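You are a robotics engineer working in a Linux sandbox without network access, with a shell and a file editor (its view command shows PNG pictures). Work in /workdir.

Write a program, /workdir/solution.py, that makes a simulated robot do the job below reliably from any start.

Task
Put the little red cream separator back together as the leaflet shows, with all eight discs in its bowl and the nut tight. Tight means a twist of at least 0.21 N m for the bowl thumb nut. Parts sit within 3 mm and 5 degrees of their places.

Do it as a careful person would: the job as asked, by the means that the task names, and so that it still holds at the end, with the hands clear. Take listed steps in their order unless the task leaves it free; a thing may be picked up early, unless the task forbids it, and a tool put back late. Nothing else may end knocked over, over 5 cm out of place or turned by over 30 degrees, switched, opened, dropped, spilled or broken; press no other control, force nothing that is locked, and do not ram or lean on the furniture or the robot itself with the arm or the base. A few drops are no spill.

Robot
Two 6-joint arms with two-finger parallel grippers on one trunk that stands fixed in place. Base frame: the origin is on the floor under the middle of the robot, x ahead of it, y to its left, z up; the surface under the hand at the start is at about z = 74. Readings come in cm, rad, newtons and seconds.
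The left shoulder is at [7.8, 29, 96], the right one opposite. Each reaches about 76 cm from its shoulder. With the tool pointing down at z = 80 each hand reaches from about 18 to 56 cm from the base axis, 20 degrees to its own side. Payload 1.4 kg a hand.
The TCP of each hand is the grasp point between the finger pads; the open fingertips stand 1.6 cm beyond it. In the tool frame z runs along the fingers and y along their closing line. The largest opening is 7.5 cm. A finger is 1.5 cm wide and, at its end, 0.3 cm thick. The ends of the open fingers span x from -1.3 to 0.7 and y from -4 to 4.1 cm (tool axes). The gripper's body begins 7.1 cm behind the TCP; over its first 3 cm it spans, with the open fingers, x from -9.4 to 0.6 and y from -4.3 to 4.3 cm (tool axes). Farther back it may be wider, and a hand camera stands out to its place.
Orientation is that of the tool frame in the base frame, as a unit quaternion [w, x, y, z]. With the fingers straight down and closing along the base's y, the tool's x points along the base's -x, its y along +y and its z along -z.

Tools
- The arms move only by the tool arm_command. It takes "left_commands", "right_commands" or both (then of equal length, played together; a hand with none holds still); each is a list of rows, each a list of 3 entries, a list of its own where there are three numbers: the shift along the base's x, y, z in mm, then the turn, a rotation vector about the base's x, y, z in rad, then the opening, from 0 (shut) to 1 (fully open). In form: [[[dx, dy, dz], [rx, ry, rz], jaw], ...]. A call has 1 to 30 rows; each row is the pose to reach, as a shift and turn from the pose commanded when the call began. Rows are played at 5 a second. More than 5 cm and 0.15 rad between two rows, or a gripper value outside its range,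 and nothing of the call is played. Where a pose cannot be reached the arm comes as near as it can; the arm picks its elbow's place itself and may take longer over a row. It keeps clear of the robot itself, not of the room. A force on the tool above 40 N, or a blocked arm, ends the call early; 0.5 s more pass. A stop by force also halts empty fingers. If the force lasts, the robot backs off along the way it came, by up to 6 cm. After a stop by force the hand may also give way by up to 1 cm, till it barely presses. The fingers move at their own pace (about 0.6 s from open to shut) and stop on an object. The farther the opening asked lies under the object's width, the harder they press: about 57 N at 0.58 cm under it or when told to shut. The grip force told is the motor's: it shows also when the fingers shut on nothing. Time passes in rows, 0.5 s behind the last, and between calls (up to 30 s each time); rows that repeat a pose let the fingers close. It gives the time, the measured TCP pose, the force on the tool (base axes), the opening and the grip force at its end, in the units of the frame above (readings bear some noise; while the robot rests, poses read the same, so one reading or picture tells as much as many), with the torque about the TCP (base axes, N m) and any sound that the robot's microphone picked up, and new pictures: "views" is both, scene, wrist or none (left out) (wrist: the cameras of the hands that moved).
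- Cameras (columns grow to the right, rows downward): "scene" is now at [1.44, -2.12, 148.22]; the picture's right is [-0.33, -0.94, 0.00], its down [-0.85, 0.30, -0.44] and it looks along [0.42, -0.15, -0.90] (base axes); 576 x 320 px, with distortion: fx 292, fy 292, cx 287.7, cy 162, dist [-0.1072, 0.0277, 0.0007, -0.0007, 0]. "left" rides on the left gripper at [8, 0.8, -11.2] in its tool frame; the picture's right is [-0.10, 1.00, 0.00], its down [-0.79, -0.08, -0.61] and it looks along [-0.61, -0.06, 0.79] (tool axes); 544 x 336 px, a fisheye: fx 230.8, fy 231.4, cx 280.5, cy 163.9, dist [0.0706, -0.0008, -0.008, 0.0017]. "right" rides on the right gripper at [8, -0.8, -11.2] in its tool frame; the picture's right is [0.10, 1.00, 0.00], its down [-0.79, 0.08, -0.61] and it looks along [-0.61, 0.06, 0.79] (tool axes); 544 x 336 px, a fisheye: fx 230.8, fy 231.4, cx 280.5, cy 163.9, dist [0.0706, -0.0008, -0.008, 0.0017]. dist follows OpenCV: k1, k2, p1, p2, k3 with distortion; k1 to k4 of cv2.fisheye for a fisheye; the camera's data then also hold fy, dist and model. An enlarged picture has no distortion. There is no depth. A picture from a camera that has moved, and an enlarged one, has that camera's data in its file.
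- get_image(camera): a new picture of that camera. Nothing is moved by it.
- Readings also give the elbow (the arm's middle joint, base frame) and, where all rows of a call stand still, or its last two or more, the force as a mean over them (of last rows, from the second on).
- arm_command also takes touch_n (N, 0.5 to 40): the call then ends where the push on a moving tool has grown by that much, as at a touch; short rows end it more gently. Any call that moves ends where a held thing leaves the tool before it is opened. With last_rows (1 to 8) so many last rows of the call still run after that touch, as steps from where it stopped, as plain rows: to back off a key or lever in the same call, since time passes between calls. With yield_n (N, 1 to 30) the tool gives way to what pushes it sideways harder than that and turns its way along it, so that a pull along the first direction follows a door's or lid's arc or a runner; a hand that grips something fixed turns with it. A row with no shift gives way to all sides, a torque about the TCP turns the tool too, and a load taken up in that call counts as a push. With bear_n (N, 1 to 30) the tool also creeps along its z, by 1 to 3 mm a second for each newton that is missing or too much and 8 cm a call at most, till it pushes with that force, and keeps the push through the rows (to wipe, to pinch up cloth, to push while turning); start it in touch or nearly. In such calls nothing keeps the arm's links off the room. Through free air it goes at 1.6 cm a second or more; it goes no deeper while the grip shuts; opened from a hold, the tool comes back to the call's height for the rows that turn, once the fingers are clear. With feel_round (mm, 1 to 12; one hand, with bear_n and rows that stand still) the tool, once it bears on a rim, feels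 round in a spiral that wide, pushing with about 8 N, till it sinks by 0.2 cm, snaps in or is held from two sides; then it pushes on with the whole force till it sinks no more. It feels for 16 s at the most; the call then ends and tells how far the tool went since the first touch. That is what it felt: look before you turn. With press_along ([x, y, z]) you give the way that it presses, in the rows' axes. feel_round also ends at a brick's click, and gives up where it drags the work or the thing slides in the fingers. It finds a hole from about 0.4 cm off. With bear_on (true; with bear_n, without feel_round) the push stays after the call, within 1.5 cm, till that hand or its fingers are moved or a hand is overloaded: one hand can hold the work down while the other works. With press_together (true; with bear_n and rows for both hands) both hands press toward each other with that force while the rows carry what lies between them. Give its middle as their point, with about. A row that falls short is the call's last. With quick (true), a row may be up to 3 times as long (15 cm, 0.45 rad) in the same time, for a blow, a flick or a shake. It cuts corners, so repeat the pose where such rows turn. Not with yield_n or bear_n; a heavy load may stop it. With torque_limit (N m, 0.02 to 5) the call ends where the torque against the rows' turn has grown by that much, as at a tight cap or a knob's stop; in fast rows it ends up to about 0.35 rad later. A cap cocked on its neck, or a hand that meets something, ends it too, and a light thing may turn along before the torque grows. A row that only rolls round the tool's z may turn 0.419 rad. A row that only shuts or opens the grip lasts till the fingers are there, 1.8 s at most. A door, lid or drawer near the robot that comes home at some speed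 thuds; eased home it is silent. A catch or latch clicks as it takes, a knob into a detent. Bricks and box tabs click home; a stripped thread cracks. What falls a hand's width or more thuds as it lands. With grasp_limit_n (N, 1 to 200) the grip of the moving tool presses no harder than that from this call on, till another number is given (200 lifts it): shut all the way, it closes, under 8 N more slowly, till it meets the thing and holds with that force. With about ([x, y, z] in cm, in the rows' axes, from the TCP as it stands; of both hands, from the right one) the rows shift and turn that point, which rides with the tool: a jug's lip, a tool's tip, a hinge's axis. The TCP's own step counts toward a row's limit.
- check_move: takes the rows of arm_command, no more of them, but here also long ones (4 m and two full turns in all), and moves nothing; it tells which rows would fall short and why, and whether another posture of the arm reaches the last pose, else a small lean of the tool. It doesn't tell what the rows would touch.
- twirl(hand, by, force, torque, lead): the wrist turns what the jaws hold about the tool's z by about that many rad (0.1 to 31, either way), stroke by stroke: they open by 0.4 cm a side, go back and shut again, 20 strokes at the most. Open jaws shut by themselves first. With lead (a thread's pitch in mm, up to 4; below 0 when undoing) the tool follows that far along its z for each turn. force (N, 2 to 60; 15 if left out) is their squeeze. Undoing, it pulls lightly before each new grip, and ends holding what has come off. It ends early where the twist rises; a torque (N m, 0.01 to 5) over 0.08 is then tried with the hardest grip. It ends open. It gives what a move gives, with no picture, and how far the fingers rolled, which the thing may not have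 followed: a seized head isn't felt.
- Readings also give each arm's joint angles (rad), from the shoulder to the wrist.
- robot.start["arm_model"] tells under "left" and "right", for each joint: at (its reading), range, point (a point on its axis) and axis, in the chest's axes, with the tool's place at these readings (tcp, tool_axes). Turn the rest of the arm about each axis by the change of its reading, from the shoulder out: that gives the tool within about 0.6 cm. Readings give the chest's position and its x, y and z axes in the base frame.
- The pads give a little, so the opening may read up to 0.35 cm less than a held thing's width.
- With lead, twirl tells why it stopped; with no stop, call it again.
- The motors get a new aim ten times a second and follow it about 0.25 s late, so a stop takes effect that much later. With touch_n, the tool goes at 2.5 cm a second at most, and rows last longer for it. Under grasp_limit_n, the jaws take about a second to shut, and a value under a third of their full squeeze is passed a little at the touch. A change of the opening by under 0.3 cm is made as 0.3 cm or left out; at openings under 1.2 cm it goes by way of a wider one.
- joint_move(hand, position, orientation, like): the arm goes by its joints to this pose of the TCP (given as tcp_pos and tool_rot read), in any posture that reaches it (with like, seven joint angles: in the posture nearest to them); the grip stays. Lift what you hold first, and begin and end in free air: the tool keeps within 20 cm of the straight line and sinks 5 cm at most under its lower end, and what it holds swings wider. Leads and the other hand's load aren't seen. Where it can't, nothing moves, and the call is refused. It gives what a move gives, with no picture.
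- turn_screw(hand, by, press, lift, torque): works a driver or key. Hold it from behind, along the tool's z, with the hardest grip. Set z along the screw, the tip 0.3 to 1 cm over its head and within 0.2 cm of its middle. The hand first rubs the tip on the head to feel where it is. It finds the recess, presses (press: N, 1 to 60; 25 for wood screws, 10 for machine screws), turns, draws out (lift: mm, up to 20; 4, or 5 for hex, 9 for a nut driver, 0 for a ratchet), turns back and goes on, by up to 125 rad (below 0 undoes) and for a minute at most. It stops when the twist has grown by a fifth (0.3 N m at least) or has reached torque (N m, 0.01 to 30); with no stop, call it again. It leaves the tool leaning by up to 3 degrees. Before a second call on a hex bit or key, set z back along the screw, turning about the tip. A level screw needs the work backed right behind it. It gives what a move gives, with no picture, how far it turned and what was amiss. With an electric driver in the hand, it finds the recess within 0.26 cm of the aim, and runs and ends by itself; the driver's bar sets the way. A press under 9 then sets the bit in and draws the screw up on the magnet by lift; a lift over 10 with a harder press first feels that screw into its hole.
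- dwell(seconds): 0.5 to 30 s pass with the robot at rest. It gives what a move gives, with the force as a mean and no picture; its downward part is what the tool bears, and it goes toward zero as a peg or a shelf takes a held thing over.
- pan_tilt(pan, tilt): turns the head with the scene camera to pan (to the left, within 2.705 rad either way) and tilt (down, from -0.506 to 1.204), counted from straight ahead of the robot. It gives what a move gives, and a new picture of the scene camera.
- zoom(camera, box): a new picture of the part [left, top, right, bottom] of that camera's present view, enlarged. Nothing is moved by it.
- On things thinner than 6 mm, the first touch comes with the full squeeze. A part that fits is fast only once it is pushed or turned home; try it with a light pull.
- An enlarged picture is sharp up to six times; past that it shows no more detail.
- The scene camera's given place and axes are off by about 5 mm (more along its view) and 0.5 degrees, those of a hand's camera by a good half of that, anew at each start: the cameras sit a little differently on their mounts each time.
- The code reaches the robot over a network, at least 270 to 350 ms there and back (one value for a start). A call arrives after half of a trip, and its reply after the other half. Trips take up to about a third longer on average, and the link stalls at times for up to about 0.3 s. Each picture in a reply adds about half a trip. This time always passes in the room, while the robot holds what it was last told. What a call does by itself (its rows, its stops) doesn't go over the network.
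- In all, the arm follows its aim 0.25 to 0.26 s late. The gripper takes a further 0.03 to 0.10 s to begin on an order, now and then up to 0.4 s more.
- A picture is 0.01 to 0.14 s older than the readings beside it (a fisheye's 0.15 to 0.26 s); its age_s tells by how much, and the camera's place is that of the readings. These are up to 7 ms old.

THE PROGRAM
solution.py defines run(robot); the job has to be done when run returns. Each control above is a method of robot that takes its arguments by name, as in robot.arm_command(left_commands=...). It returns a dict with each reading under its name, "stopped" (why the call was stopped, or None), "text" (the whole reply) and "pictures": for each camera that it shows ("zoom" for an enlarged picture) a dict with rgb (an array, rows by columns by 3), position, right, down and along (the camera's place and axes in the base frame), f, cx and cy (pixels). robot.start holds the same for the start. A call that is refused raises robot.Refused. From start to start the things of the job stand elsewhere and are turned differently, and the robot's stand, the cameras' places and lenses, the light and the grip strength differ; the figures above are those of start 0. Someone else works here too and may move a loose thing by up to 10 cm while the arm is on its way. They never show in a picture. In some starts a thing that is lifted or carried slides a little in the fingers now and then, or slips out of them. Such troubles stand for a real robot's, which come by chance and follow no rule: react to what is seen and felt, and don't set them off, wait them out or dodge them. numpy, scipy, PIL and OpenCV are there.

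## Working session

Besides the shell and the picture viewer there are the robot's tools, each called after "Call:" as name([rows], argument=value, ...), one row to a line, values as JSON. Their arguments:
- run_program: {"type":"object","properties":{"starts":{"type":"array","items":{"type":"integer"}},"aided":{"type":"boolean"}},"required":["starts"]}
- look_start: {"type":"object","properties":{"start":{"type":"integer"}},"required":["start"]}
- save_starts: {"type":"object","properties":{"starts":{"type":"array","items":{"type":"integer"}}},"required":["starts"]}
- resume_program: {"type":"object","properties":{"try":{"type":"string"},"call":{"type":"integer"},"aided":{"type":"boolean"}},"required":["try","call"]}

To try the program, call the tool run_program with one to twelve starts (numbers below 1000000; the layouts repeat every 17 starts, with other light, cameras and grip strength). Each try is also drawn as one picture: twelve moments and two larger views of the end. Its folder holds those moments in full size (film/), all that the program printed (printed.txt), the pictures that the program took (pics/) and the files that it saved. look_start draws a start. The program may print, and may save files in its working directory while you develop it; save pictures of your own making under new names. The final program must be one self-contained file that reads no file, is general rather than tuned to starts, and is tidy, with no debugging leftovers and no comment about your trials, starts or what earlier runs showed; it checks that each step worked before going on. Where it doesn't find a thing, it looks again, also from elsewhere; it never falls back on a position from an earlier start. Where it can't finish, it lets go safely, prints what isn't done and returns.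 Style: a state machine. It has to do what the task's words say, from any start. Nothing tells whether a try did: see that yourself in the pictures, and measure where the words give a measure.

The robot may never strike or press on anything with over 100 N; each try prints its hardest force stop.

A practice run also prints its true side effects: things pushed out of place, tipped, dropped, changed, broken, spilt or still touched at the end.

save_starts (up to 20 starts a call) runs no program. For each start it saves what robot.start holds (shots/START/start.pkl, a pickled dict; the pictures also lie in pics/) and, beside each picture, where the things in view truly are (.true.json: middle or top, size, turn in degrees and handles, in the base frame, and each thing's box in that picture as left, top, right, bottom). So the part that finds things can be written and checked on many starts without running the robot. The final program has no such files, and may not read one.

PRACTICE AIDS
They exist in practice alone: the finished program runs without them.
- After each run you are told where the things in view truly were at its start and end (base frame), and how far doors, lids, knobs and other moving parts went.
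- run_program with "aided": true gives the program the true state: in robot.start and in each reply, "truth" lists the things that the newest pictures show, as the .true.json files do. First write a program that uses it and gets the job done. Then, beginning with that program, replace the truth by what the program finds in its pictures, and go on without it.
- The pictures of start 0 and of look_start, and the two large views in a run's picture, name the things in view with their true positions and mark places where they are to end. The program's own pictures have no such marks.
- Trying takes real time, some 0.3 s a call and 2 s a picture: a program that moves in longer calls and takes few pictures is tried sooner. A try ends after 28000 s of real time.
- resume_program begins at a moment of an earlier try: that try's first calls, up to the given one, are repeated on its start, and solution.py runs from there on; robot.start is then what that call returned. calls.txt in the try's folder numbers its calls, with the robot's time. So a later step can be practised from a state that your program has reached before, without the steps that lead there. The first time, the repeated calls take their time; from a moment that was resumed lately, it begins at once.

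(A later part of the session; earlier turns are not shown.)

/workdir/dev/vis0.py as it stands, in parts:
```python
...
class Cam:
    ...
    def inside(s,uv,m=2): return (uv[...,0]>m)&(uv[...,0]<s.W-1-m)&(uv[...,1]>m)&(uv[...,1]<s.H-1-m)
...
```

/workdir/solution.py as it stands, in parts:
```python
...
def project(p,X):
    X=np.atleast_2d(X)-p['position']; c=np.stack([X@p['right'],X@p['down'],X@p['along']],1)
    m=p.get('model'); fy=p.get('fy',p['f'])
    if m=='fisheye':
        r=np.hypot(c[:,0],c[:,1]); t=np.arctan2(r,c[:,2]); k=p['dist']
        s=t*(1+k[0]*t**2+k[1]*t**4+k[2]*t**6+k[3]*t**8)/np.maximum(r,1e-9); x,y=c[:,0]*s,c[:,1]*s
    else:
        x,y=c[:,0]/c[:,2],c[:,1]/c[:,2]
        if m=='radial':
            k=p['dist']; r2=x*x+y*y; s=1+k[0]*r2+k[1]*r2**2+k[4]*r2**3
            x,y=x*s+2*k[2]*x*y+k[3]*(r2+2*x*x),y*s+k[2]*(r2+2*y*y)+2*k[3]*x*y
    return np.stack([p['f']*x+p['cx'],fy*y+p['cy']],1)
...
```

View /workdir/dev/out/a.png

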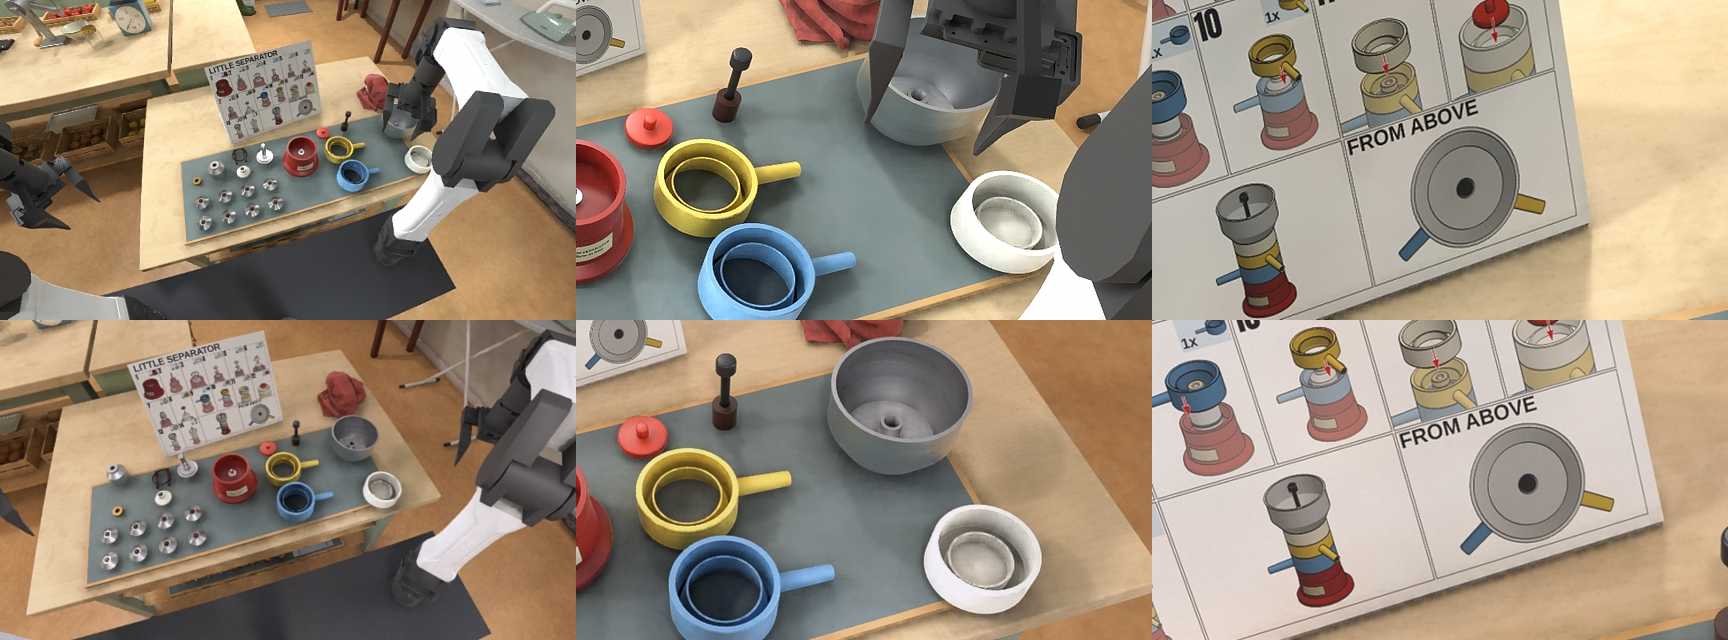

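```bash
cd /workdir; mkdir -p dev/src
cat > dev/src/a_geometry.py <<'E'
"""Puts the little cream separator together as its leaflet shows.

All parts are solids of revolution.  Their outlines are fitted to the edges in the pictures: the
scene camera maps the table, and the hand cameras calibrate the arms, measure each part before it
is gripped, while it is held and after it is seated.  Lengths are in cm, poses are 4 x 4 matrices
in the base frame.
"""
import itertools
from dataclasses import dataclass

import cv2
import numpy as np
from scipy.spatial import ConvexHull
from scipy.spatial.transform import Rotation

DEG = np.pi / 180
UP = np.array([0.0, 0.0, 1.0])


# ---------------------------------------------------------------- rigid motions

def pose(position=(0, 0, 0), rotation=None):
    T = np.eye(4)
    T[:3, 3] = position
    if rotation is not None:
        T[:3, :3] = rotation
    return T


def turn(vector):
    return Rotation.from_rotvec(vector).as_matrix()


def rotation_vector(R):
    return Rotation.from_matrix(R).as_rotvec()


def inverse(T):
    return np.linalg.inv(T)


def apply(T, points):
    return np.asarray(points) @ T[:3, :3].T + T[:3, 3]


def raised(T, height):
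    """The pose moved straight up."""
    return pose(UP * height) @ T


def motion(twist, pivot):
    """The rigid motion that turns about the pivot by twist[3:] and then shifts by twist[:3]."""
    R = turn(twist[3:])
    return pose(pivot + twist[:3] - R @ pivot, R)


def twist_of(D, pivot):
    return np.r_[apply(D, pivot) - pivot, rotation_vector(D[:3, :3])]


def twist_to(T, goal):
    """Shift and turn that lead from one pose to another."""
    return twist_of(goal @ inverse(T), T[:3, 3])


def unit(v):
    return v / (np.linalg.norm(v, axis=-1, keepdims=True) + 1e-12)


def wrap(angle):
    return (angle + np.pi) % (2 * np.pi) - np.pi


def swing(a, b):
    """The smallest rotation that takes direction a to direction b."""
    axis = np.cross(a, b)
    return turn(unit(axis) * np.arctan2(np.linalg.norm(axis), a @ b))


def angle_between(a, b):
    return np.arctan2(np.linalg.norm(np.cross(a, b)), a @ b)


def yaw_of(T):
    return np.arctan2(T[1, 0] - T[0, 1], T[0, 0] + T[1, 1])


def spread(shift, angle, axes=None):
    """Covariance of a twist from its standard deviations, given along the axes."""
    sigma = np.r_[np.broadcast_to(shift, 3), np.broadcast_to(angle, 3)]
    frame = np.kron(np.eye(2), np.eye(3) if axes is None else axes)
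    return frame @ np.diag(sigma ** 2) @ frame.T


# ---------------------------------------------------------------- shapes

class Lathe:
    """A solid of revolution about z.  Its profile runs counter-clockwise in the (r, z) plane."""

    def __init__(self, profile, smooth=()):
        self.start = np.array(profile, float)
        self.end = np.roll(self.start, -1, 0)
        self.length = np.linalg.norm(self.end - self.start, axis=1)
        self.along = unit(self.end - self.start)
        self.normal = self.along[:, ::-1] * [1, -1]
        self.radius, self.height = self.start.max(0)
        corners = unit(self.normal + np.roll(self.normal, 1, 0))
        circles = []
        for i, (corner, outward) in enumerate(zip(self.start, corners)):
            if corner[0] > 0 and i not in smooth:
                count = int(np.clip(corner[0] * 24, 24, 96))
                angles = (np.arange(count) + 0.5) * 2 * np.pi / count
                circles.append((self.revolve(corner, angles), self.revolve((1, 0), angles + np.pi / 2),
                                self.revolve(outward, angles)))
        self.circles = [np.concatenate(column) for column in zip(*circles)]

    @staticmethod
    def revolve(rz, angle):
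        r, z = np.asarray(rz, float).T
        return np.stack(np.broadcast_arrays(r * np.cos(angle), r * np.sin(angle), z), -1)

    def outline(self, eye):
        """Points and tangents of the creases and silhouettes that are seen from the eye."""
        pieces = [self.circles]
        distance, azimuth = np.hypot(eye[0], eye[1]) + 1e-9, np.arctan2(eye[1], eye[0])
        for start, along, normal, length in zip(self.start, self.along, self.normal, self.length):
            if normal[0] < 0.05 or length < 0.25:
                continue
            cosine = (normal[0] * start[0] + normal[1] * (start[1] - eye[2])) / (normal[0] * distance)
            if abs(cosine) < 0.98:
                count = int(length / 0.2)
                rz = start + np.outer((np.arange(count) + 0.5) * length / count, along)
                for side in (-1, 1):
                    angles = np.full(count, azimuth + side * np.arccos(cosine))
                    pieces.append([self.revolve(v, angles) for v in (rz, along, normal)])
        points, tangents, outward = [np.concatenate(column) for column in zip(*pieces)]
        seen = ~self.hides(points + 0.012 * outward, eye)
        return points[seen], tangents[seen]

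    def surface(self, eye):
        """Points spread evenly over the faces that are seen from the eye."""
        area = np.cumsum(self.length * (self.start[:, 0] + self.end[:, 0]))
        k = np.arange(240)
        face = np.searchsorted(area, (k + 0.5) / len(k) * area[-1])
        rz = self.start[face] + (self.end - self.start)[face] * (0.25 + 0.5 * (k * 0.7549 % 1))[:, None]
        points = self.revolve(rz + 0.012 * self.normal[face], k * 2.39996)
        return points[~self.hides(points, eye)]

    def hides(self, points, eye):
        """Tells for each point whether the solid lies between it and the eye."""
        ray = eye - points
        z, dz = points[:, 2:], ray[:, 2:] + 1e-9
        pp, pd, dd = [(a[:, :2] * b[:, :2]).sum(1, keepdims=True)
                      for a, b in ((points, points), (points, ray), (ray, ray))]
        low, high = np.minimum(self.start, self.end), np.maximum(self.start, self.end)
        flat = low[:, 1] == high[:, 1]
        t = (low[flat, 1] - z) / dz
        r2 = pp + 2 * t * pd + t * t * dd
        hit = ((t > 0) & (t < 1) & (r2 >= low[flat, 0] ** 2) & (r2 <= high[flat, 0] ** 2)).any(1)
        cone = ~flat & (high[:, 0] > 0)
        slope = self.along[cone, 0] / self.along[cone, 1]
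        r, dr = self.start[cone, 0] + slope * (z - self.start[cone, 1]), slope * dz
        a, b = dd - dr * dr + 1e-12, pd - r * dr
        square = b * b - a * (pp - r * r)
        root = np.sqrt(np.maximum(square, 0))
        for t in ((root - b) / a, (-root - b) / a):
            level = z + t * dz
            hit |= ((square > 0) & (t > 0) & (t < 1) & (level >= low[cone, 1]) & (level <= high[cone, 1])).any(1)
        return hit

    def distance(self, points):
        """Distance of the points from the cylinder round the solid, negative inside."""
        radial = np.hypot(points[..., 0], points[..., 1]) - self.radius
        axial = np.abs(points[..., 2] - self.height / 2) - self.height / 2
        return np.hypot(np.maximum(radial, 0), np.maximum(axial, 0)) + np.minimum(np.maximum(radial, axial), 0)


class Wire:
    """Straight edges that hide nothing."""

    def __init__(self, corners, step=0.6):
        points, tangents = [], []
        for a, b in zip(np.array(corners[:-1], float), np.array(corners[1:], float)):
            count = max(1, int(np.linalg.norm(b - a) / step))
            points.append(a + np.outer((np.arange(count) + 0.5) / count, b - a))
            tangents.append(np.tile(unit(b - a), (count, 1)))
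        self.points, self.tangents = np.concatenate(points), np.concatenate(tangents)

    def outline(self, eye):
        return self.points, self.tangents

    def hides(self, points, eye):
        return np.zeros(len(points), bool)

    def distance(self, points):
        return np.full(points.shape[:-1], np.inf)


class Block:
    """A convex solid that only hides other things."""

    def __init__(self, corners, margin=0.0):
        self.planes = ConvexHull(corners).equations - [0, 0, 0, margin]

    def hides(self, points, eye):
        height = points @ self.planes[:, :3].T + self.planes[:, 3]
        rate = (eye - points) @ self.planes[:, :3].T + 1e-12
        t = -height / rate
        return np.where(rate < 0, t, 0).max(1).clip(0) < np.where(rate > 0, t, 1).min(1).clip(None, 1)


class Body:
    """Shapes that are fixed to each other, at a pose."""

    def __init__(self, pieces, T):
        self.pieces, self.T = pieces, T

    @property
    def position(self):
        return self.T[:3, 3]

    @property
    def axis(self):
        return self.T[:3, 2]

    def placed(self):
        for shape, offset in self.pieces:
            frame = self.T @ offset
            yield shape, frame, inverse(frame)

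    def outline(self, eye):
        points, tangents = [], []
        for k, (shape, frame, back) in enumerate(self.placed()):
            p, t = shape.outline(apply(back, eye))
            p, t = apply(frame, p), t @ frame[:3, :3].T
            seen = ~Body(self.pieces[:k] + self.pieces[k + 1:], self.T).hides(p, eye)
            points.append(p[seen])
            tangents.append(t[seen])
        return np.concatenate(points), np.concatenate(tangents)

    def surface(self, eye):
        shape, frame, back = next(self.placed())
        return apply(frame, shape.surface(apply(back, eye)))

    def hides(self, points, eye):
        hit = np.zeros(len(points), bool)
        for shape, _, back in self.placed():
            local, origin = apply(back, points), apply(back, eye)
            near = np.ones(len(points), bool)
            if isinstance(shape, Lathe):
                middle = UP * shape.height / 2
                miss = np.linalg.norm(np.cross(middle - origin, unit(local - origin)), axis=1)
                near = miss < np.hypot(shape.radius, shape.height / 2)
            if near.any():
                hit[near] |= shape.hides(local[near], origin)
        return hit

    def distance(self, points):
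        return np.min([shape.distance(apply(back, points)) for shape, _, back in self.placed()], 0)


def solid(shape):
    return [(shape, np.eye(4))]

E
cat > dev/src/b_vision.py <<'E'

# ---------------------------------------------------------------- pictures

class Picture:
    """An image with its camera; T holds the camera's right, down and viewing axes."""

    def __init__(self, data):
        u, _, v = np.linalg.svd(np.array([data["right"], data["down"], data["along"]], float).T)
        self.told = pose(data["position"], u @ v)
        self.T = self.told.copy()
        self.focal = np.array([data["f"], data.get("fy", data["f"])])
        self.centre = np.array([data["cx"], data["cy"]])
        self.lens, self.k = data.get("model"), data.get("dist")
        self.rgb = np.asarray(data["rgb"])[..., :3]
        self.size = np.array(self.rgb.shape[1::-1])
        self.tone = cv2.GaussianBlur(16 * np.sqrt(self.rgb.astype(np.float32) + 8), (0, 0), 0.8)
        self.grain = 3 + 3 * float(np.median(np.linalg.norm(self.tone[::4, 1::4] - self.tone[::4, :-1:4], axis=-1)))
        self.maps = {}

    @property
    def eye(self):
        return self.T[:3, 3]

    def project(self, points):
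        local = (np.asarray(points) - self.eye) @ self.T[:3, :3]
        k = self.k
        if self.lens == "fisheye":
            r = np.linalg.norm(local[..., :2], axis=-1, keepdims=True) + 1e-9
            t = np.arctan2(r, local[..., 2:])
            plane = local[..., :2] / r * t * (1 + k[0] * t ** 2 + k[1] * t ** 4 + k[2] * t ** 6 + k[3] * t ** 8)
        else:
            plane = local[..., :2] / np.maximum(local[..., 2:], 1e-3)
            if self.lens is not None:
                r2 = np.minimum((plane ** 2).sum(-1, keepdims=True), 3)
                skew = np.array([k[3], k[2]])
                plane = plane * (1 + k[0] * r2 + k[1] * r2 ** 2 + 2 * (plane @ skew)[..., None]) + r2 * skew
        return plane * self.focal + self.centre

    def shows(self, pixels, margin=3):
        return ((pixels > margin) & (pixels < self.size - 1 - margin)).all(-1)

    def sample(self, pixels, image=None):
        flat = pixels.reshape(-1, 2).astype(np.float32)
        grid = np.resize(flat, (len(flat) // 1024 + 1, 1024, 2))
        values = cv2.remap(self.tone if image is None else image, grid, None, cv2.INTER_LINEAR,
                           borderMode=cv2.BORDER_REPLICATE)
        return values.reshape(-1, 3)[:len(flat)].reshape(*pixels.shape[:-1], 3)

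    def trace(self, points, tangents):
        """Pixels of outline points and the outline's normals there."""
        pixels = self.project(points)
        return pixels, unit(self.project(points + 0.01 * tangents) - pixels)[:, ::-1] * [-1, 1]

    def edges(self, pixels, normals, reach):
        """Offset along each normal to the likeliest edge within reach, and its strength (0 to 1)."""
        offsets = np.arange(-reach - 1, reach + 1.01, 0.5)
        line = pixels[:, None] + offsets[:, None] * normals[:, None]
        aside = 1.5 * normals[:, None, ::-1] * [1, -1]
        left, middle, right = self.sample(np.stack([line - aside, line, line + aside]))
        mean = (left + middle + right) / 3
        across = np.linalg.norm(mean[:, 2:] - mean[:, :-2], axis=-1)
        along = np.linalg.norm(right - left, axis=-1)[:, 2:-2] / 3
        before, here, after = across[:, :-2], across[:, 1:-1], across[:, 2:]
        sharp = np.maximum(here - 1.5 * along, 0) * (here >= before) * (here > after)
        strength = sharp ** 2 / (sharp ** 2 + self.grain ** 2)
        best = np.arange(len(pixels)), (strength * np.exp(-(offsets[2:-2] / reach) ** 2)).argmax(1)
        bend = np.minimum(before[best] - 2 * here[best] + after[best], -1e-6)
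        fine = np.clip(0.25 * (before[best] - after[best]) / bend, -0.5, 0.5)
        return offsets[2:-2][best[1]] + fine, strength[best] * self.shows(pixels)

    def evidence(self, pixels, normals, blur):
        """How much more than its surroundings the picture has of edges with these normals."""
        if blur not in self.maps:
            gx, gy = [cv2.Sobel(self.tone, cv2.CV_32F, *order) / 8 for order in ((1, 0), (0, 1))]
            xx, yy, xy = [(a * b).sum(2) for a, b in ((gx, gx), (gy, gy), (gx, gy))]
            energy = xx + yy + 1e-6
            strength, cos2, sin2 = energy / (energy + self.grain ** 2), (xx - yy) / energy, 2 * xy / energy
            layers = []
            for angle in np.arange(8) * np.pi / 4:
                fit = np.square(np.square(0.5 + 0.5 * (cos2 * float(np.cos(angle)) + sin2 * float(np.sin(angle)))))
                layer = cv2.GaussianBlur(strength * fit, (0, 0), blur)
                layers.append(layer - cv2.blur(layer, (int(10 * blur) | 1,) * 2))
            self.maps[blur] = np.pad(np.stack(layers), ((0, 0), (1, 1), (1, 1)))
        direction = np.round(np.arctan2(normals[..., 1], normals[..., 0]) * 8 / np.pi).astype(int) % 8
        at = np.clip(pixels + 1.5, 0, self.size + 1).astype(int)
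        return self.maps[blur][direction, at[..., 1], at[..., 0]]


# ---------------------------------------------------------------- fitting outlines

@dataclass
class Fit:
    move: np.ndarray      # rigid motion that lays the bodies on what the picture shows
    info: np.ndarray      # information that the picture gives about its twist
    support: float        # share of the visible outline that lies on edges
    count: int            # visible outline points


def visible_outline(picture, bodies, screens, margin=3):
    points, tangents = [np.zeros((0, 3))], [np.zeros((0, 3))]
    for body in bodies:
        p, t = body.outline(picture.eye)
        seen = picture.shows(picture.project(p), margin) & ((p - picture.eye) @ picture.T[:3, 2] > 1)
        p, t = p[seen], t[seen]
        for other in itertools.chain(bodies, screens):
            if other is not body and len(p):
                seen = ~other.hides(p + 0.03 * unit(picture.eye - p), picture.eye)
                p, t = p[seen], t[seen]
        points.append(p)
        tangents.append(t)
    return np.concatenate(points), np.concatenate(tangents)


def displaced(bodies, move):
    return [Body(body.pieces, move @ body.T) for body in bodies]


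def pixel_rates(picture, points, pivot):
    """Derivative of the pixels by a twist about the pivot: points by 2 by 6."""
    here = picture.project(points)
    shift = np.stack([picture.project(points + 1e-3 * axis) - here for axis in np.eye(3)], -1) * 1e3
    return np.concatenate([shift, np.cross((points - pivot)[:, None], shift)], -1)


def snap(picture, outline, pivot, prior, twist, reaches):
    """Draws an outline, given at twist zero, onto the edges.  prior: information about the twist."""
    points, tangents = outline
    noise = 1.0 + len(points) / 100
    info = np.zeros((6, 6))
    for reach in reaches:
        move = motion(twist, pivot)
        moved = apply(move, points)
        pixels, normals = picture.trace(moved, tangents @ move[:3, :3].T)
        offset, strength = picture.edges(pixels, normals, reach)
        rates = np.einsum("ni,nij->nj", normals, pixel_rates(picture, moved, pivot + twist[:3]))
        step, scale = np.zeros(6), max(0.8, reach / 2.5)
        for _ in range(4):
            weighted = rates.T * (strength / (1 + ((offset - rates @ step) / scale) ** 2) ** 2 / noise)
            info = weighted @ rates
            step = np.linalg.solve(info + prior, weighted @ offset - prior @ twist)
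        twist = twist + step
    agreement = strength * np.exp(-0.5 * ((offset - rates @ step) / 0.9) ** 2)
    return twist, info, float(agreement.mean())


def guesses(picture, outline, pivot, covariance, count):
    """Twists within the covariance at which the outline falls on many edges, best first."""
    thin = max(1, len(outline[0]) // 300)
    points, tangents = outline[0][::thin], outline[1][::thin]
    rates = pixel_rates(picture, points, pivot)
    root = np.linalg.cholesky(covariance)
    values, vectors = np.linalg.eigh(np.einsum("nia,nib->ab", rates @ root, rates @ root) / len(points))
    blur = 2.0 if values[-1] < 20 ** 2 else 3.0
    ranges = [np.arange(-n, n + 1) * 1.4 * blur / sigma for sigma in np.sqrt(values[-4:] + 1e-9)
              for n in [min(int(2.7 * sigma / (1.4 * blur)), 30)]]
    grid = np.stack(np.meshgrid(*ranges), -1).reshape(-1, 4)
    grid = grid[np.argsort((grid ** 2).sum(1))[:30000]]
    grid = grid[(grid ** 2).sum(1) < 3.2 ** 2]
    twists = grid @ (root @ vectors[:, -4:]).T
    pixels, normals = picture.trace(points, tangents)
    scores = np.concatenate([picture.evidence(pixels + np.einsum("nij,kj->kni", rates, chunk), normals, blur).mean(1)
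                             for chunk in np.array_split(twists, len(twists) // 2000 + 1)])
    scores = scores * (1 - 0.015 * (grid ** 2).sum(1))
    chosen = []
    while len(chosen) < count and scores.max() > -np.inf:
        best = scores.argmax()
        chosen.append(twists[best])
        scores[(grid - grid[best]) ** 2 @ values[-4:] < (2.5 * blur) ** 2] = -np.inf
    return chosen


def match(picture, bodies, screens, pivot, covariance, tries=3):
    """Fits the bodies as one rigid group to the picture.  The screens hide them and stay put."""
    prior = np.linalg.inv(covariance)
    outline = visible_outline(picture, bodies, screens)
    if len(outline[0]) < 20:
        return Fit(np.eye(4), np.zeros((6, 6)), 0.0, 0)
    coarse = [part[::max(1, len(part) // 400)] for part in outline]
    starts = guesses(picture, outline, pivot, covariance, tries) if tries else [np.zeros(6)]
    results = [snap(picture, coarse, pivot, prior, start, (7, 5, 4, 3, 2)) for start in starts]
    twist = max(results, key=lambda r: r[2] - 0.002 * r[0] @ prior @ r[0])[0]
    move = motion(twist, pivot)
    points, tangents = visible_outline(picture, displaced(bodies, move), screens)
    if len(points) < 20:
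        return Fit(np.eye(4), np.zeros((6, 6)), 0.0, 0)
    outline = apply(inverse(move), points), tangents @ move[:3, :3]
    twist, info, support = snap(picture, outline, pivot, prior, twist, (3, 2, 2))
    return Fit(motion(twist, pivot), info, support, len(points))

E
cat > dev/src/d_arm.py <<'E'

# ---------------------------------------------------------------- the arms

JOINTS = [0, 1, 3, 4, 5, 6]
DEADBAND = np.array([2.5, 4.0, 6.0, 6.0, 3.0, 4.0]) * 1e-3     # how far friction lets each joint trail


def tool_axes(heading, tilt):
    """Fingers down and closing level; they lean forward by tilt toward the heading."""
    angles = np.stack(np.broadcast_arrays(heading, -np.asarray(tilt)), -1)
    return Rotation.from_euler("ZY", angles).as_matrix() * [-1, 1, -1]


class Kinematics:
    """A turret, three parallel pitch joints, a side joint and a roll joint."""

    def __init__(self, model, chest):
        self.rest = np.array(model["at"])[JOINTS]
        self.limits = np.array(model["range"])[JOINTS]
        self.points = np.array(model["point"])[JOINTS] + chest
        self.axes = unit(np.array(model["axis"])[JOINTS])
        u, _, v = np.linalg.svd(np.array(model["tool_axes"]).T)
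        self.tool = pose(np.array(model["tcp"]) + chest, u @ v)
        turret, shoulder, elbow, pitch, side, roll = self.points
        wrist = roll + self.axes[5] * ((side - roll) @ self.axes[5])
        self.wrist = apply(inverse(self.tool), wrist)
        self.links = np.linalg.norm([elbow - shoulder, pitch - elbow, wrist - pitch], axis=1)
        self.offset = np.linalg.norm((shoulder - turret)[:2])
        self.zero, natural = self.angles(self.tool[None])[:2]
        self.signs = np.sign((natural[0] * self.axes).sum(1))

    def angles(self, T):
        """Geometric joint angles of the tool poses, their axes, and how far the elbow is stretched."""
        wrist = T[:, :3, :3] @ self.wrist + T[:, :3, 3]
        fingers = T[:, :3, 2]
        out = unit((wrist - self.points[0]) * [1, 1, 0])
        across = np.cross(UP, out)
        pitch = np.arctan2((fingers * out).sum(1), fingers[:, 2]) % (2 * np.pi)
        link = np.sin(pitch)[:, None] * out + np.cos(pitch)[:, None] * UP
        hinge = np.cross(link, across)
        side = np.arcsin(np.clip((fingers * across).sum(1), -1, 1))
        roll = np.arctan2(-(T[:, :3, 1] * hinge).sum(1), (T[:, :3, 0] * hinge).sum(1))
        joint = wrist - self.links[2] * link
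        r, z = ((joint - self.points[0]) * out).sum(1) - self.offset, joint[:, 2] - self.points[1, 2]
        upper, fore = self.links[:2]
        bend = np.arccos(np.clip((r * r + z * z - upper ** 2 - fore ** 2) / (2 * upper * fore), -1, 1))
        lift = np.arctan2(r, z) - np.arctan2(fore * np.sin(bend), upper + fore * np.cos(bend))
        angles = np.stack([np.arctan2(out[:, 1], out[:, 0]), lift, bend, pitch - lift - bend, side, roll], 1)
        axes = np.stack([np.broadcast_to(UP, out.shape), across, across, across, hinge, fingers], 1)
        return angles, axes, upper + fore - np.hypot(r, z)

    def solve(self, T):
        """Joint angles for an array of tool poses, and their least margin to a limit (rad)."""
        angles, _, slack = self.angles(T)
        q = self.rest + self.signs * (angles - self.zero)
        q[:, 5] = wrap(q[:, 5])
        margin = np.minimum(q - self.limits[:, 0], self.limits[:, 1] - q).min(1)
        return q, np.minimum(margin, slack / 6 - 0.05)

    def forward(self, q):
        """Tool poses, joint axes and joint points for an array of joint angles."""
        D = np.tile(np.eye(4), (len(q), 1, 1))
        axes, points = [], []
        for j in range(6):
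            axes.append(D[:, :3, :3] @ self.axes[j])
            points.append(D[:, :3, :3] @ self.points[j] + D[:, :3, 3])
            step = np.tile(np.eye(4), (len(q), 1, 1))
            step[:, :3, :3] = turn(np.outer(q[:, j] - self.rest[j], self.axes[j]))
            step[:, :3, 3] = self.points[j] - step[:, :3, :3] @ self.points[j]
            D = D @ step
        return D @ self.tool, np.stack(axes, 1), np.stack(points, 1)


class Calibration:
    """Kalman filter for the difference between an arm's readings and its true pose.

    The state holds, six numbers each: joint offsets, sag under weight, gear errors, backlash,
    the error of the arm's mount, and a local error that fades as the arm moves on.
    """
    LOCAL = np.r_[[0.07] * 3, [0.15 * DEG] * 3]

    def __init__(self, kinematics):
        self.kinematics = kinematics
        sigma = np.r_[np.array([1.2, 1.5, 1.5, 2, 2, 2.5]) * DEG, np.array([0, 1, 1.2, 1.5, 1, 1]) * DEG,
                      [0.8 * DEG] * 6, [0.07 * DEG] * 6, [0.6] * 3, [1.0 * DEG] * 3, self.LOCAL]
        self.state = np.zeros(36)
        self.state[18:24] = -np.array([0.12, 0.04, 0.04, 0.04, 0, 0]) * DEG
        self.covariance = np.diag(sigma ** 2 + 1e-12)

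    def error(self, q, direction):
        """The motion from the read to the true tool pose, and its derivative by the state."""
        (tool,), (axes,), (points,) = self.kinematics.forward(q[None])
        tcp = tool[:3, 3]
        masses = [((points[1] + points[2]) / 2, 1.2, 2), ((points[2] + points[3]) / 2, 1.0, 3),
                  (points[4], 0.5, 4), ((points[5] + tcp) / 2, 1.0, 6)]
        load = sum(mass * (np.cross(UP, centre - points) * axes).sum(1) * (np.arange(6) < carriers)
                   for centre, mass, carriers in masses) / 40
        factors = np.array([np.ones(6), load, q - [0, 0.5, 1.5, 0.7, 1.57, 0], direction])
        bent = self.kinematics.forward((q + (factors * self.state[:24].reshape(4, 6)).sum(0))[None])[0][0]
        move = motion(self.state[30:], tcp) @ motion(self.state[24:30], points[0]) @ bent @ inverse(tool)
        jacobian = np.vstack([np.cross(axes, tcp - points).T, axes.T])
        mount = np.eye(6)
        mount[:3, 3:] = np.cross(np.eye(3), tcp - points[0]).T
        return move, np.hstack([jacobian * factor for factor in factors] + [mount, np.eye(6)])

    def travel(self, distance):
        keep = np.r_[np.ones(30), np.full(6, np.exp(-distance / 15))]
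        self.state *= keep
        self.covariance *= np.outer(keep, keep)
        self.covariance[30:, 30:] += np.diag((1 - keep[30:] ** 2) * self.LOCAL ** 2)

    def uncertainty(self, rates):
        return rates @ self.covariance @ rates.T

    def update(self, rates, twist, info):
        """Takes in a fit of the tool's twist that had this filter's uncertainty as its prior."""
        before = self.uncertainty(rates)
        gain = self.covariance @ rates.T @ np.linalg.inv(before)
        after = np.linalg.inv(np.linalg.inv(before) + info)
        self.state += gain @ twist
        self.covariance -= gain @ (before - after) @ gain.T


class Arm:
    """Moves one arm through true poses and keeps track of what it was told and where it is."""

    def __init__(self, robot, side):
        self.robot, self.side = robot, side
        self.kinematics = Kinematics(robot.start["arm_model"][side], np.array(robot.start["chest position"]))
        self.calibration = Calibration(self.kinematics)
        self.turret = self.kinematics.points[0]
        self.direction = np.zeros(6)
        self.q = None
        self.take_readings(robot.start)
        self.commanded = self.read.copy()
        self.mount = inverse(self.read) @ Picture(robot.start["pictures"][side]).told
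        self.camera = self.mount.copy()
        self.jaw = 1.0

    def take_readings(self, reply):
        w, x, y, z = reply[self.side + "_tool_rot"]
        read = pose(reply[self.side + "_tcp_pos"], Rotation.from_quat([x, y, z, w]).as_matrix())
        q = self.kinematics.solve(read[None])[0][0]
        if self.q is not None:
            self.direction = np.clip(self.direction + (q - self.q) / 0.003, -1, 1)
            change = twist_to(self.read, read)
            self.calibration.travel(np.linalg.norm(change[:3]) + 15 * np.linalg.norm(change[3:]))
        self.read, self.q = read, q
        self.width = reply[self.side + "_width"]
        self.force = np.array(reply[self.side + "_force"])
        self.torque = np.array(reply[self.side + "_wrist_torque"])

    @property
    def tool(self):
        """The true pose of the tool, as far as it is known."""
        return self.calibration.error(self.q, self.direction)[0] @ self.read

    def joints_for(self, goal, before):
        """The joint readings at which the tool truly has this pose, coming from the ones before."""
        q = self.kinematics.solve(goal[None])[0][0]
        for _ in range(3):
            direction = np.clip(self.direction + (q - before) / 0.003, -1, 1)
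            read = inverse(self.calibration.error(q, direction)[0]) @ goal
            q = self.kinematics.solve(read[None])[0][0]
        return np.clip(q, self.kinematics.limits[:, 0] + 0.02, self.kinematics.limits[:, 1] - 0.02)

    def leg(self, start, goal, straight):
        """Joint angles along a straight line or along the joints' own arcs."""
        end = self.joints_for(goal, start)
        first, last = self.kinematics.forward(np.array([start, end]))[0]
        twist = twist_to(first, last)
        count = 2 + int(np.linalg.norm(twist[:3]) + 20 * np.abs(end - start).max())
        shares = np.arange(1, count + 1)[:, None] / count
        if not straight:
            return start + shares * (end - start)
        line = np.array([motion(twist * share, first[:3, 3]) @ first for share in shares])
        q = self.kinematics.solve(line)[0]
        return q + shares * (end - q[-1])

    def rows(self, legs):
        """Commanded poses, one a row, for legs of (goal, straight, cm per row)."""
        path, pace = [self.q], []
        for goal, straight, speed in legs:
            q = self.leg(path[-1], goal, straight)
            path.extend(q)
            pace.extend([speed] * len(q))
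        path = np.array(path)
        poses = self.kinematics.forward(path)[0]
        shifts = np.linalg.norm(np.diff(poses[:, :3, 3], axis=0), axis=1)
        turns = np.linalg.norm(rotation_vector(poses[1:, :3, :3] @ poses[:-1, :3, :3].transpose(0, 2, 1)), axis=1)
        lengths = np.maximum(shifts, 34 * turns) + 1e-6
        remaining = np.cumsum(lengths[::-1])[::-1] - lengths / 2
        covered = np.cumsum(lengths) - lengths / 2
        pace = np.minimum(pace, np.minimum(0.35 + np.sqrt(1.6 * remaining), 1.2 + np.sqrt(3 * covered)))
        time = np.r_[0, np.cumsum(lengths / pace)]
        count = int(np.ceil(time[-1]))
        moments = np.arange(1, count + 1) * time[-1] / count
        joints = np.stack([np.interp(moments, time, column) for column in path.T], 1)
        lag = self.kinematics.solve(self.commanded[None])[0][0] - self.q
        before, aims = self.q, []
        for q in joints:
            share = np.clip(np.abs(q - before) / 0.002, 0, 1)
            lag = lag + share * (np.sign(q - before) * DEADBAND - lag)
            aims.append(q + lag)
            before = q
        return list(self.kinematics.forward(np.array(aims))[0])

    def play(self, poses, jaws, **options):
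        """Sends commanded poses with their openings.  Returns why the arm stopped early, or None."""
        for first in range(0, len(poses), 30):
            rows = []
            for T, jaw in zip(poses[first:first + 30], jaws[first:first + 30]):
                twist = twist_to(self.commanded, T)
                rows.append([(10 * twist[:3]).tolist(), twist[3:].tolist(), float(jaw)])
            self.reply = self.robot.arm_command(**{self.side + "_commands": rows}, **options)
            self.take_readings(self.reply)
            self.commanded, self.jaw = T, jaw
            stopped = self.reply["stopped"] or ("out of reach" if "out of reach" in self.reply["text"] else None)
            if stopped:
                self.commanded = self.read.copy()
                return stopped
        return None

    def move(self, legs, opening=None, free=True, **options):
        """Follows the legs.  In free air, what friction can't explain is taken as a standing offset."""
        poses = self.rows(legs)
        jaw = self.jaw if opening is None else np.clip(opening / FULL_OPENING, 0, 1)
        stopped = self.play(poses, [jaw] * len(poses), **options)
        if free and not stopped:
            lag = self.kinematics.solve(self.commanded[None])[0][0] - self.q
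            self.commanded = self.kinematics.forward((self.q + np.clip(lag, -1.3 * DEADBAND, 1.3 * DEADBAND))[None])[0][0]
        return stopped

    def settle(self, goal, tolerance=0.07, tries=2):
        """Corrects the pose by the readings until it is within the tolerance."""
        for _ in range(tries):
            miss = twist_to(self.tool, goal)
            if np.linalg.norm(miss[:3]) < tolerance and np.linalg.norm(miss[3:]) < 1 * DEG:
                break
            self.move([(goal, True, 1.0)])

    def set_opening(self, opening, rows=1, **options):
        jaw = np.clip(opening / FULL_OPENING, 0, 1)
        return self.play([self.commanded] * rows, [jaw] * rows, **options)


FULL_OPENING = 7.5
E
cat > dev/build.sh <<'E'
#!/bin/bash
# usage: dev/build.sh [extra files appended]
cd /workdir; cat dev/src/*.py > dev/core.py; cat dev/core.py "$@" > solution.py; python3 -m py_compile solution.py
E
chmod +x dev/build.sh; dev/build.sh; cat > dev/t1.py <<'E'
import sys; sys.path.insert(0,'dev')
from core import *
import pickle,glob
np.set_printoptions(precision=3,suppress=True,linewidth=160)
idx,st=pickle.load(open(glob.glob('runs/005*/data.pkl')[0],'rb'))
class R: start=st
for h in('left','right'):
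    a=Arm(R,h); k=a.kinematics; print(k.wrist,k.links,k.signs,a.mount[:3,3]); E=[];F=[]
    for e in idx:
        a.take_readings(e['read']); E.append(a.q-np.array(e['read'][h+'_joint angles'])[JOINTS]); F.append(twist_to(a.read,k.forward(a.q[None])[0][0]))
    print(np.abs(E).max(0),np.abs(F).max(0)*[1,1,1,57,57,57])
E
python3 dev/t1.py
```

```text
[ -4.395   0.004 -16.624] [26.4   25.228  7.407] [-1.  1.  1.  1.  1. -1.] [  8.054   0.763 -11.243]
[0.002 0.01  0.02  0.011 0.003 0.002] [0.004 0.004 0.006 0.005 0.004 0.003]
[ -4.405  -0.006 -16.632] [26.398 25.221  7.4  ] [ 1.  1.  1.  1. -1.  1.] [  7.952  -0.856 -11.104]
[0.002 0.004 0.01  0.007 0.002 0.003] [0.001 0.001 0.002 0.002 0.001 0.001]
```

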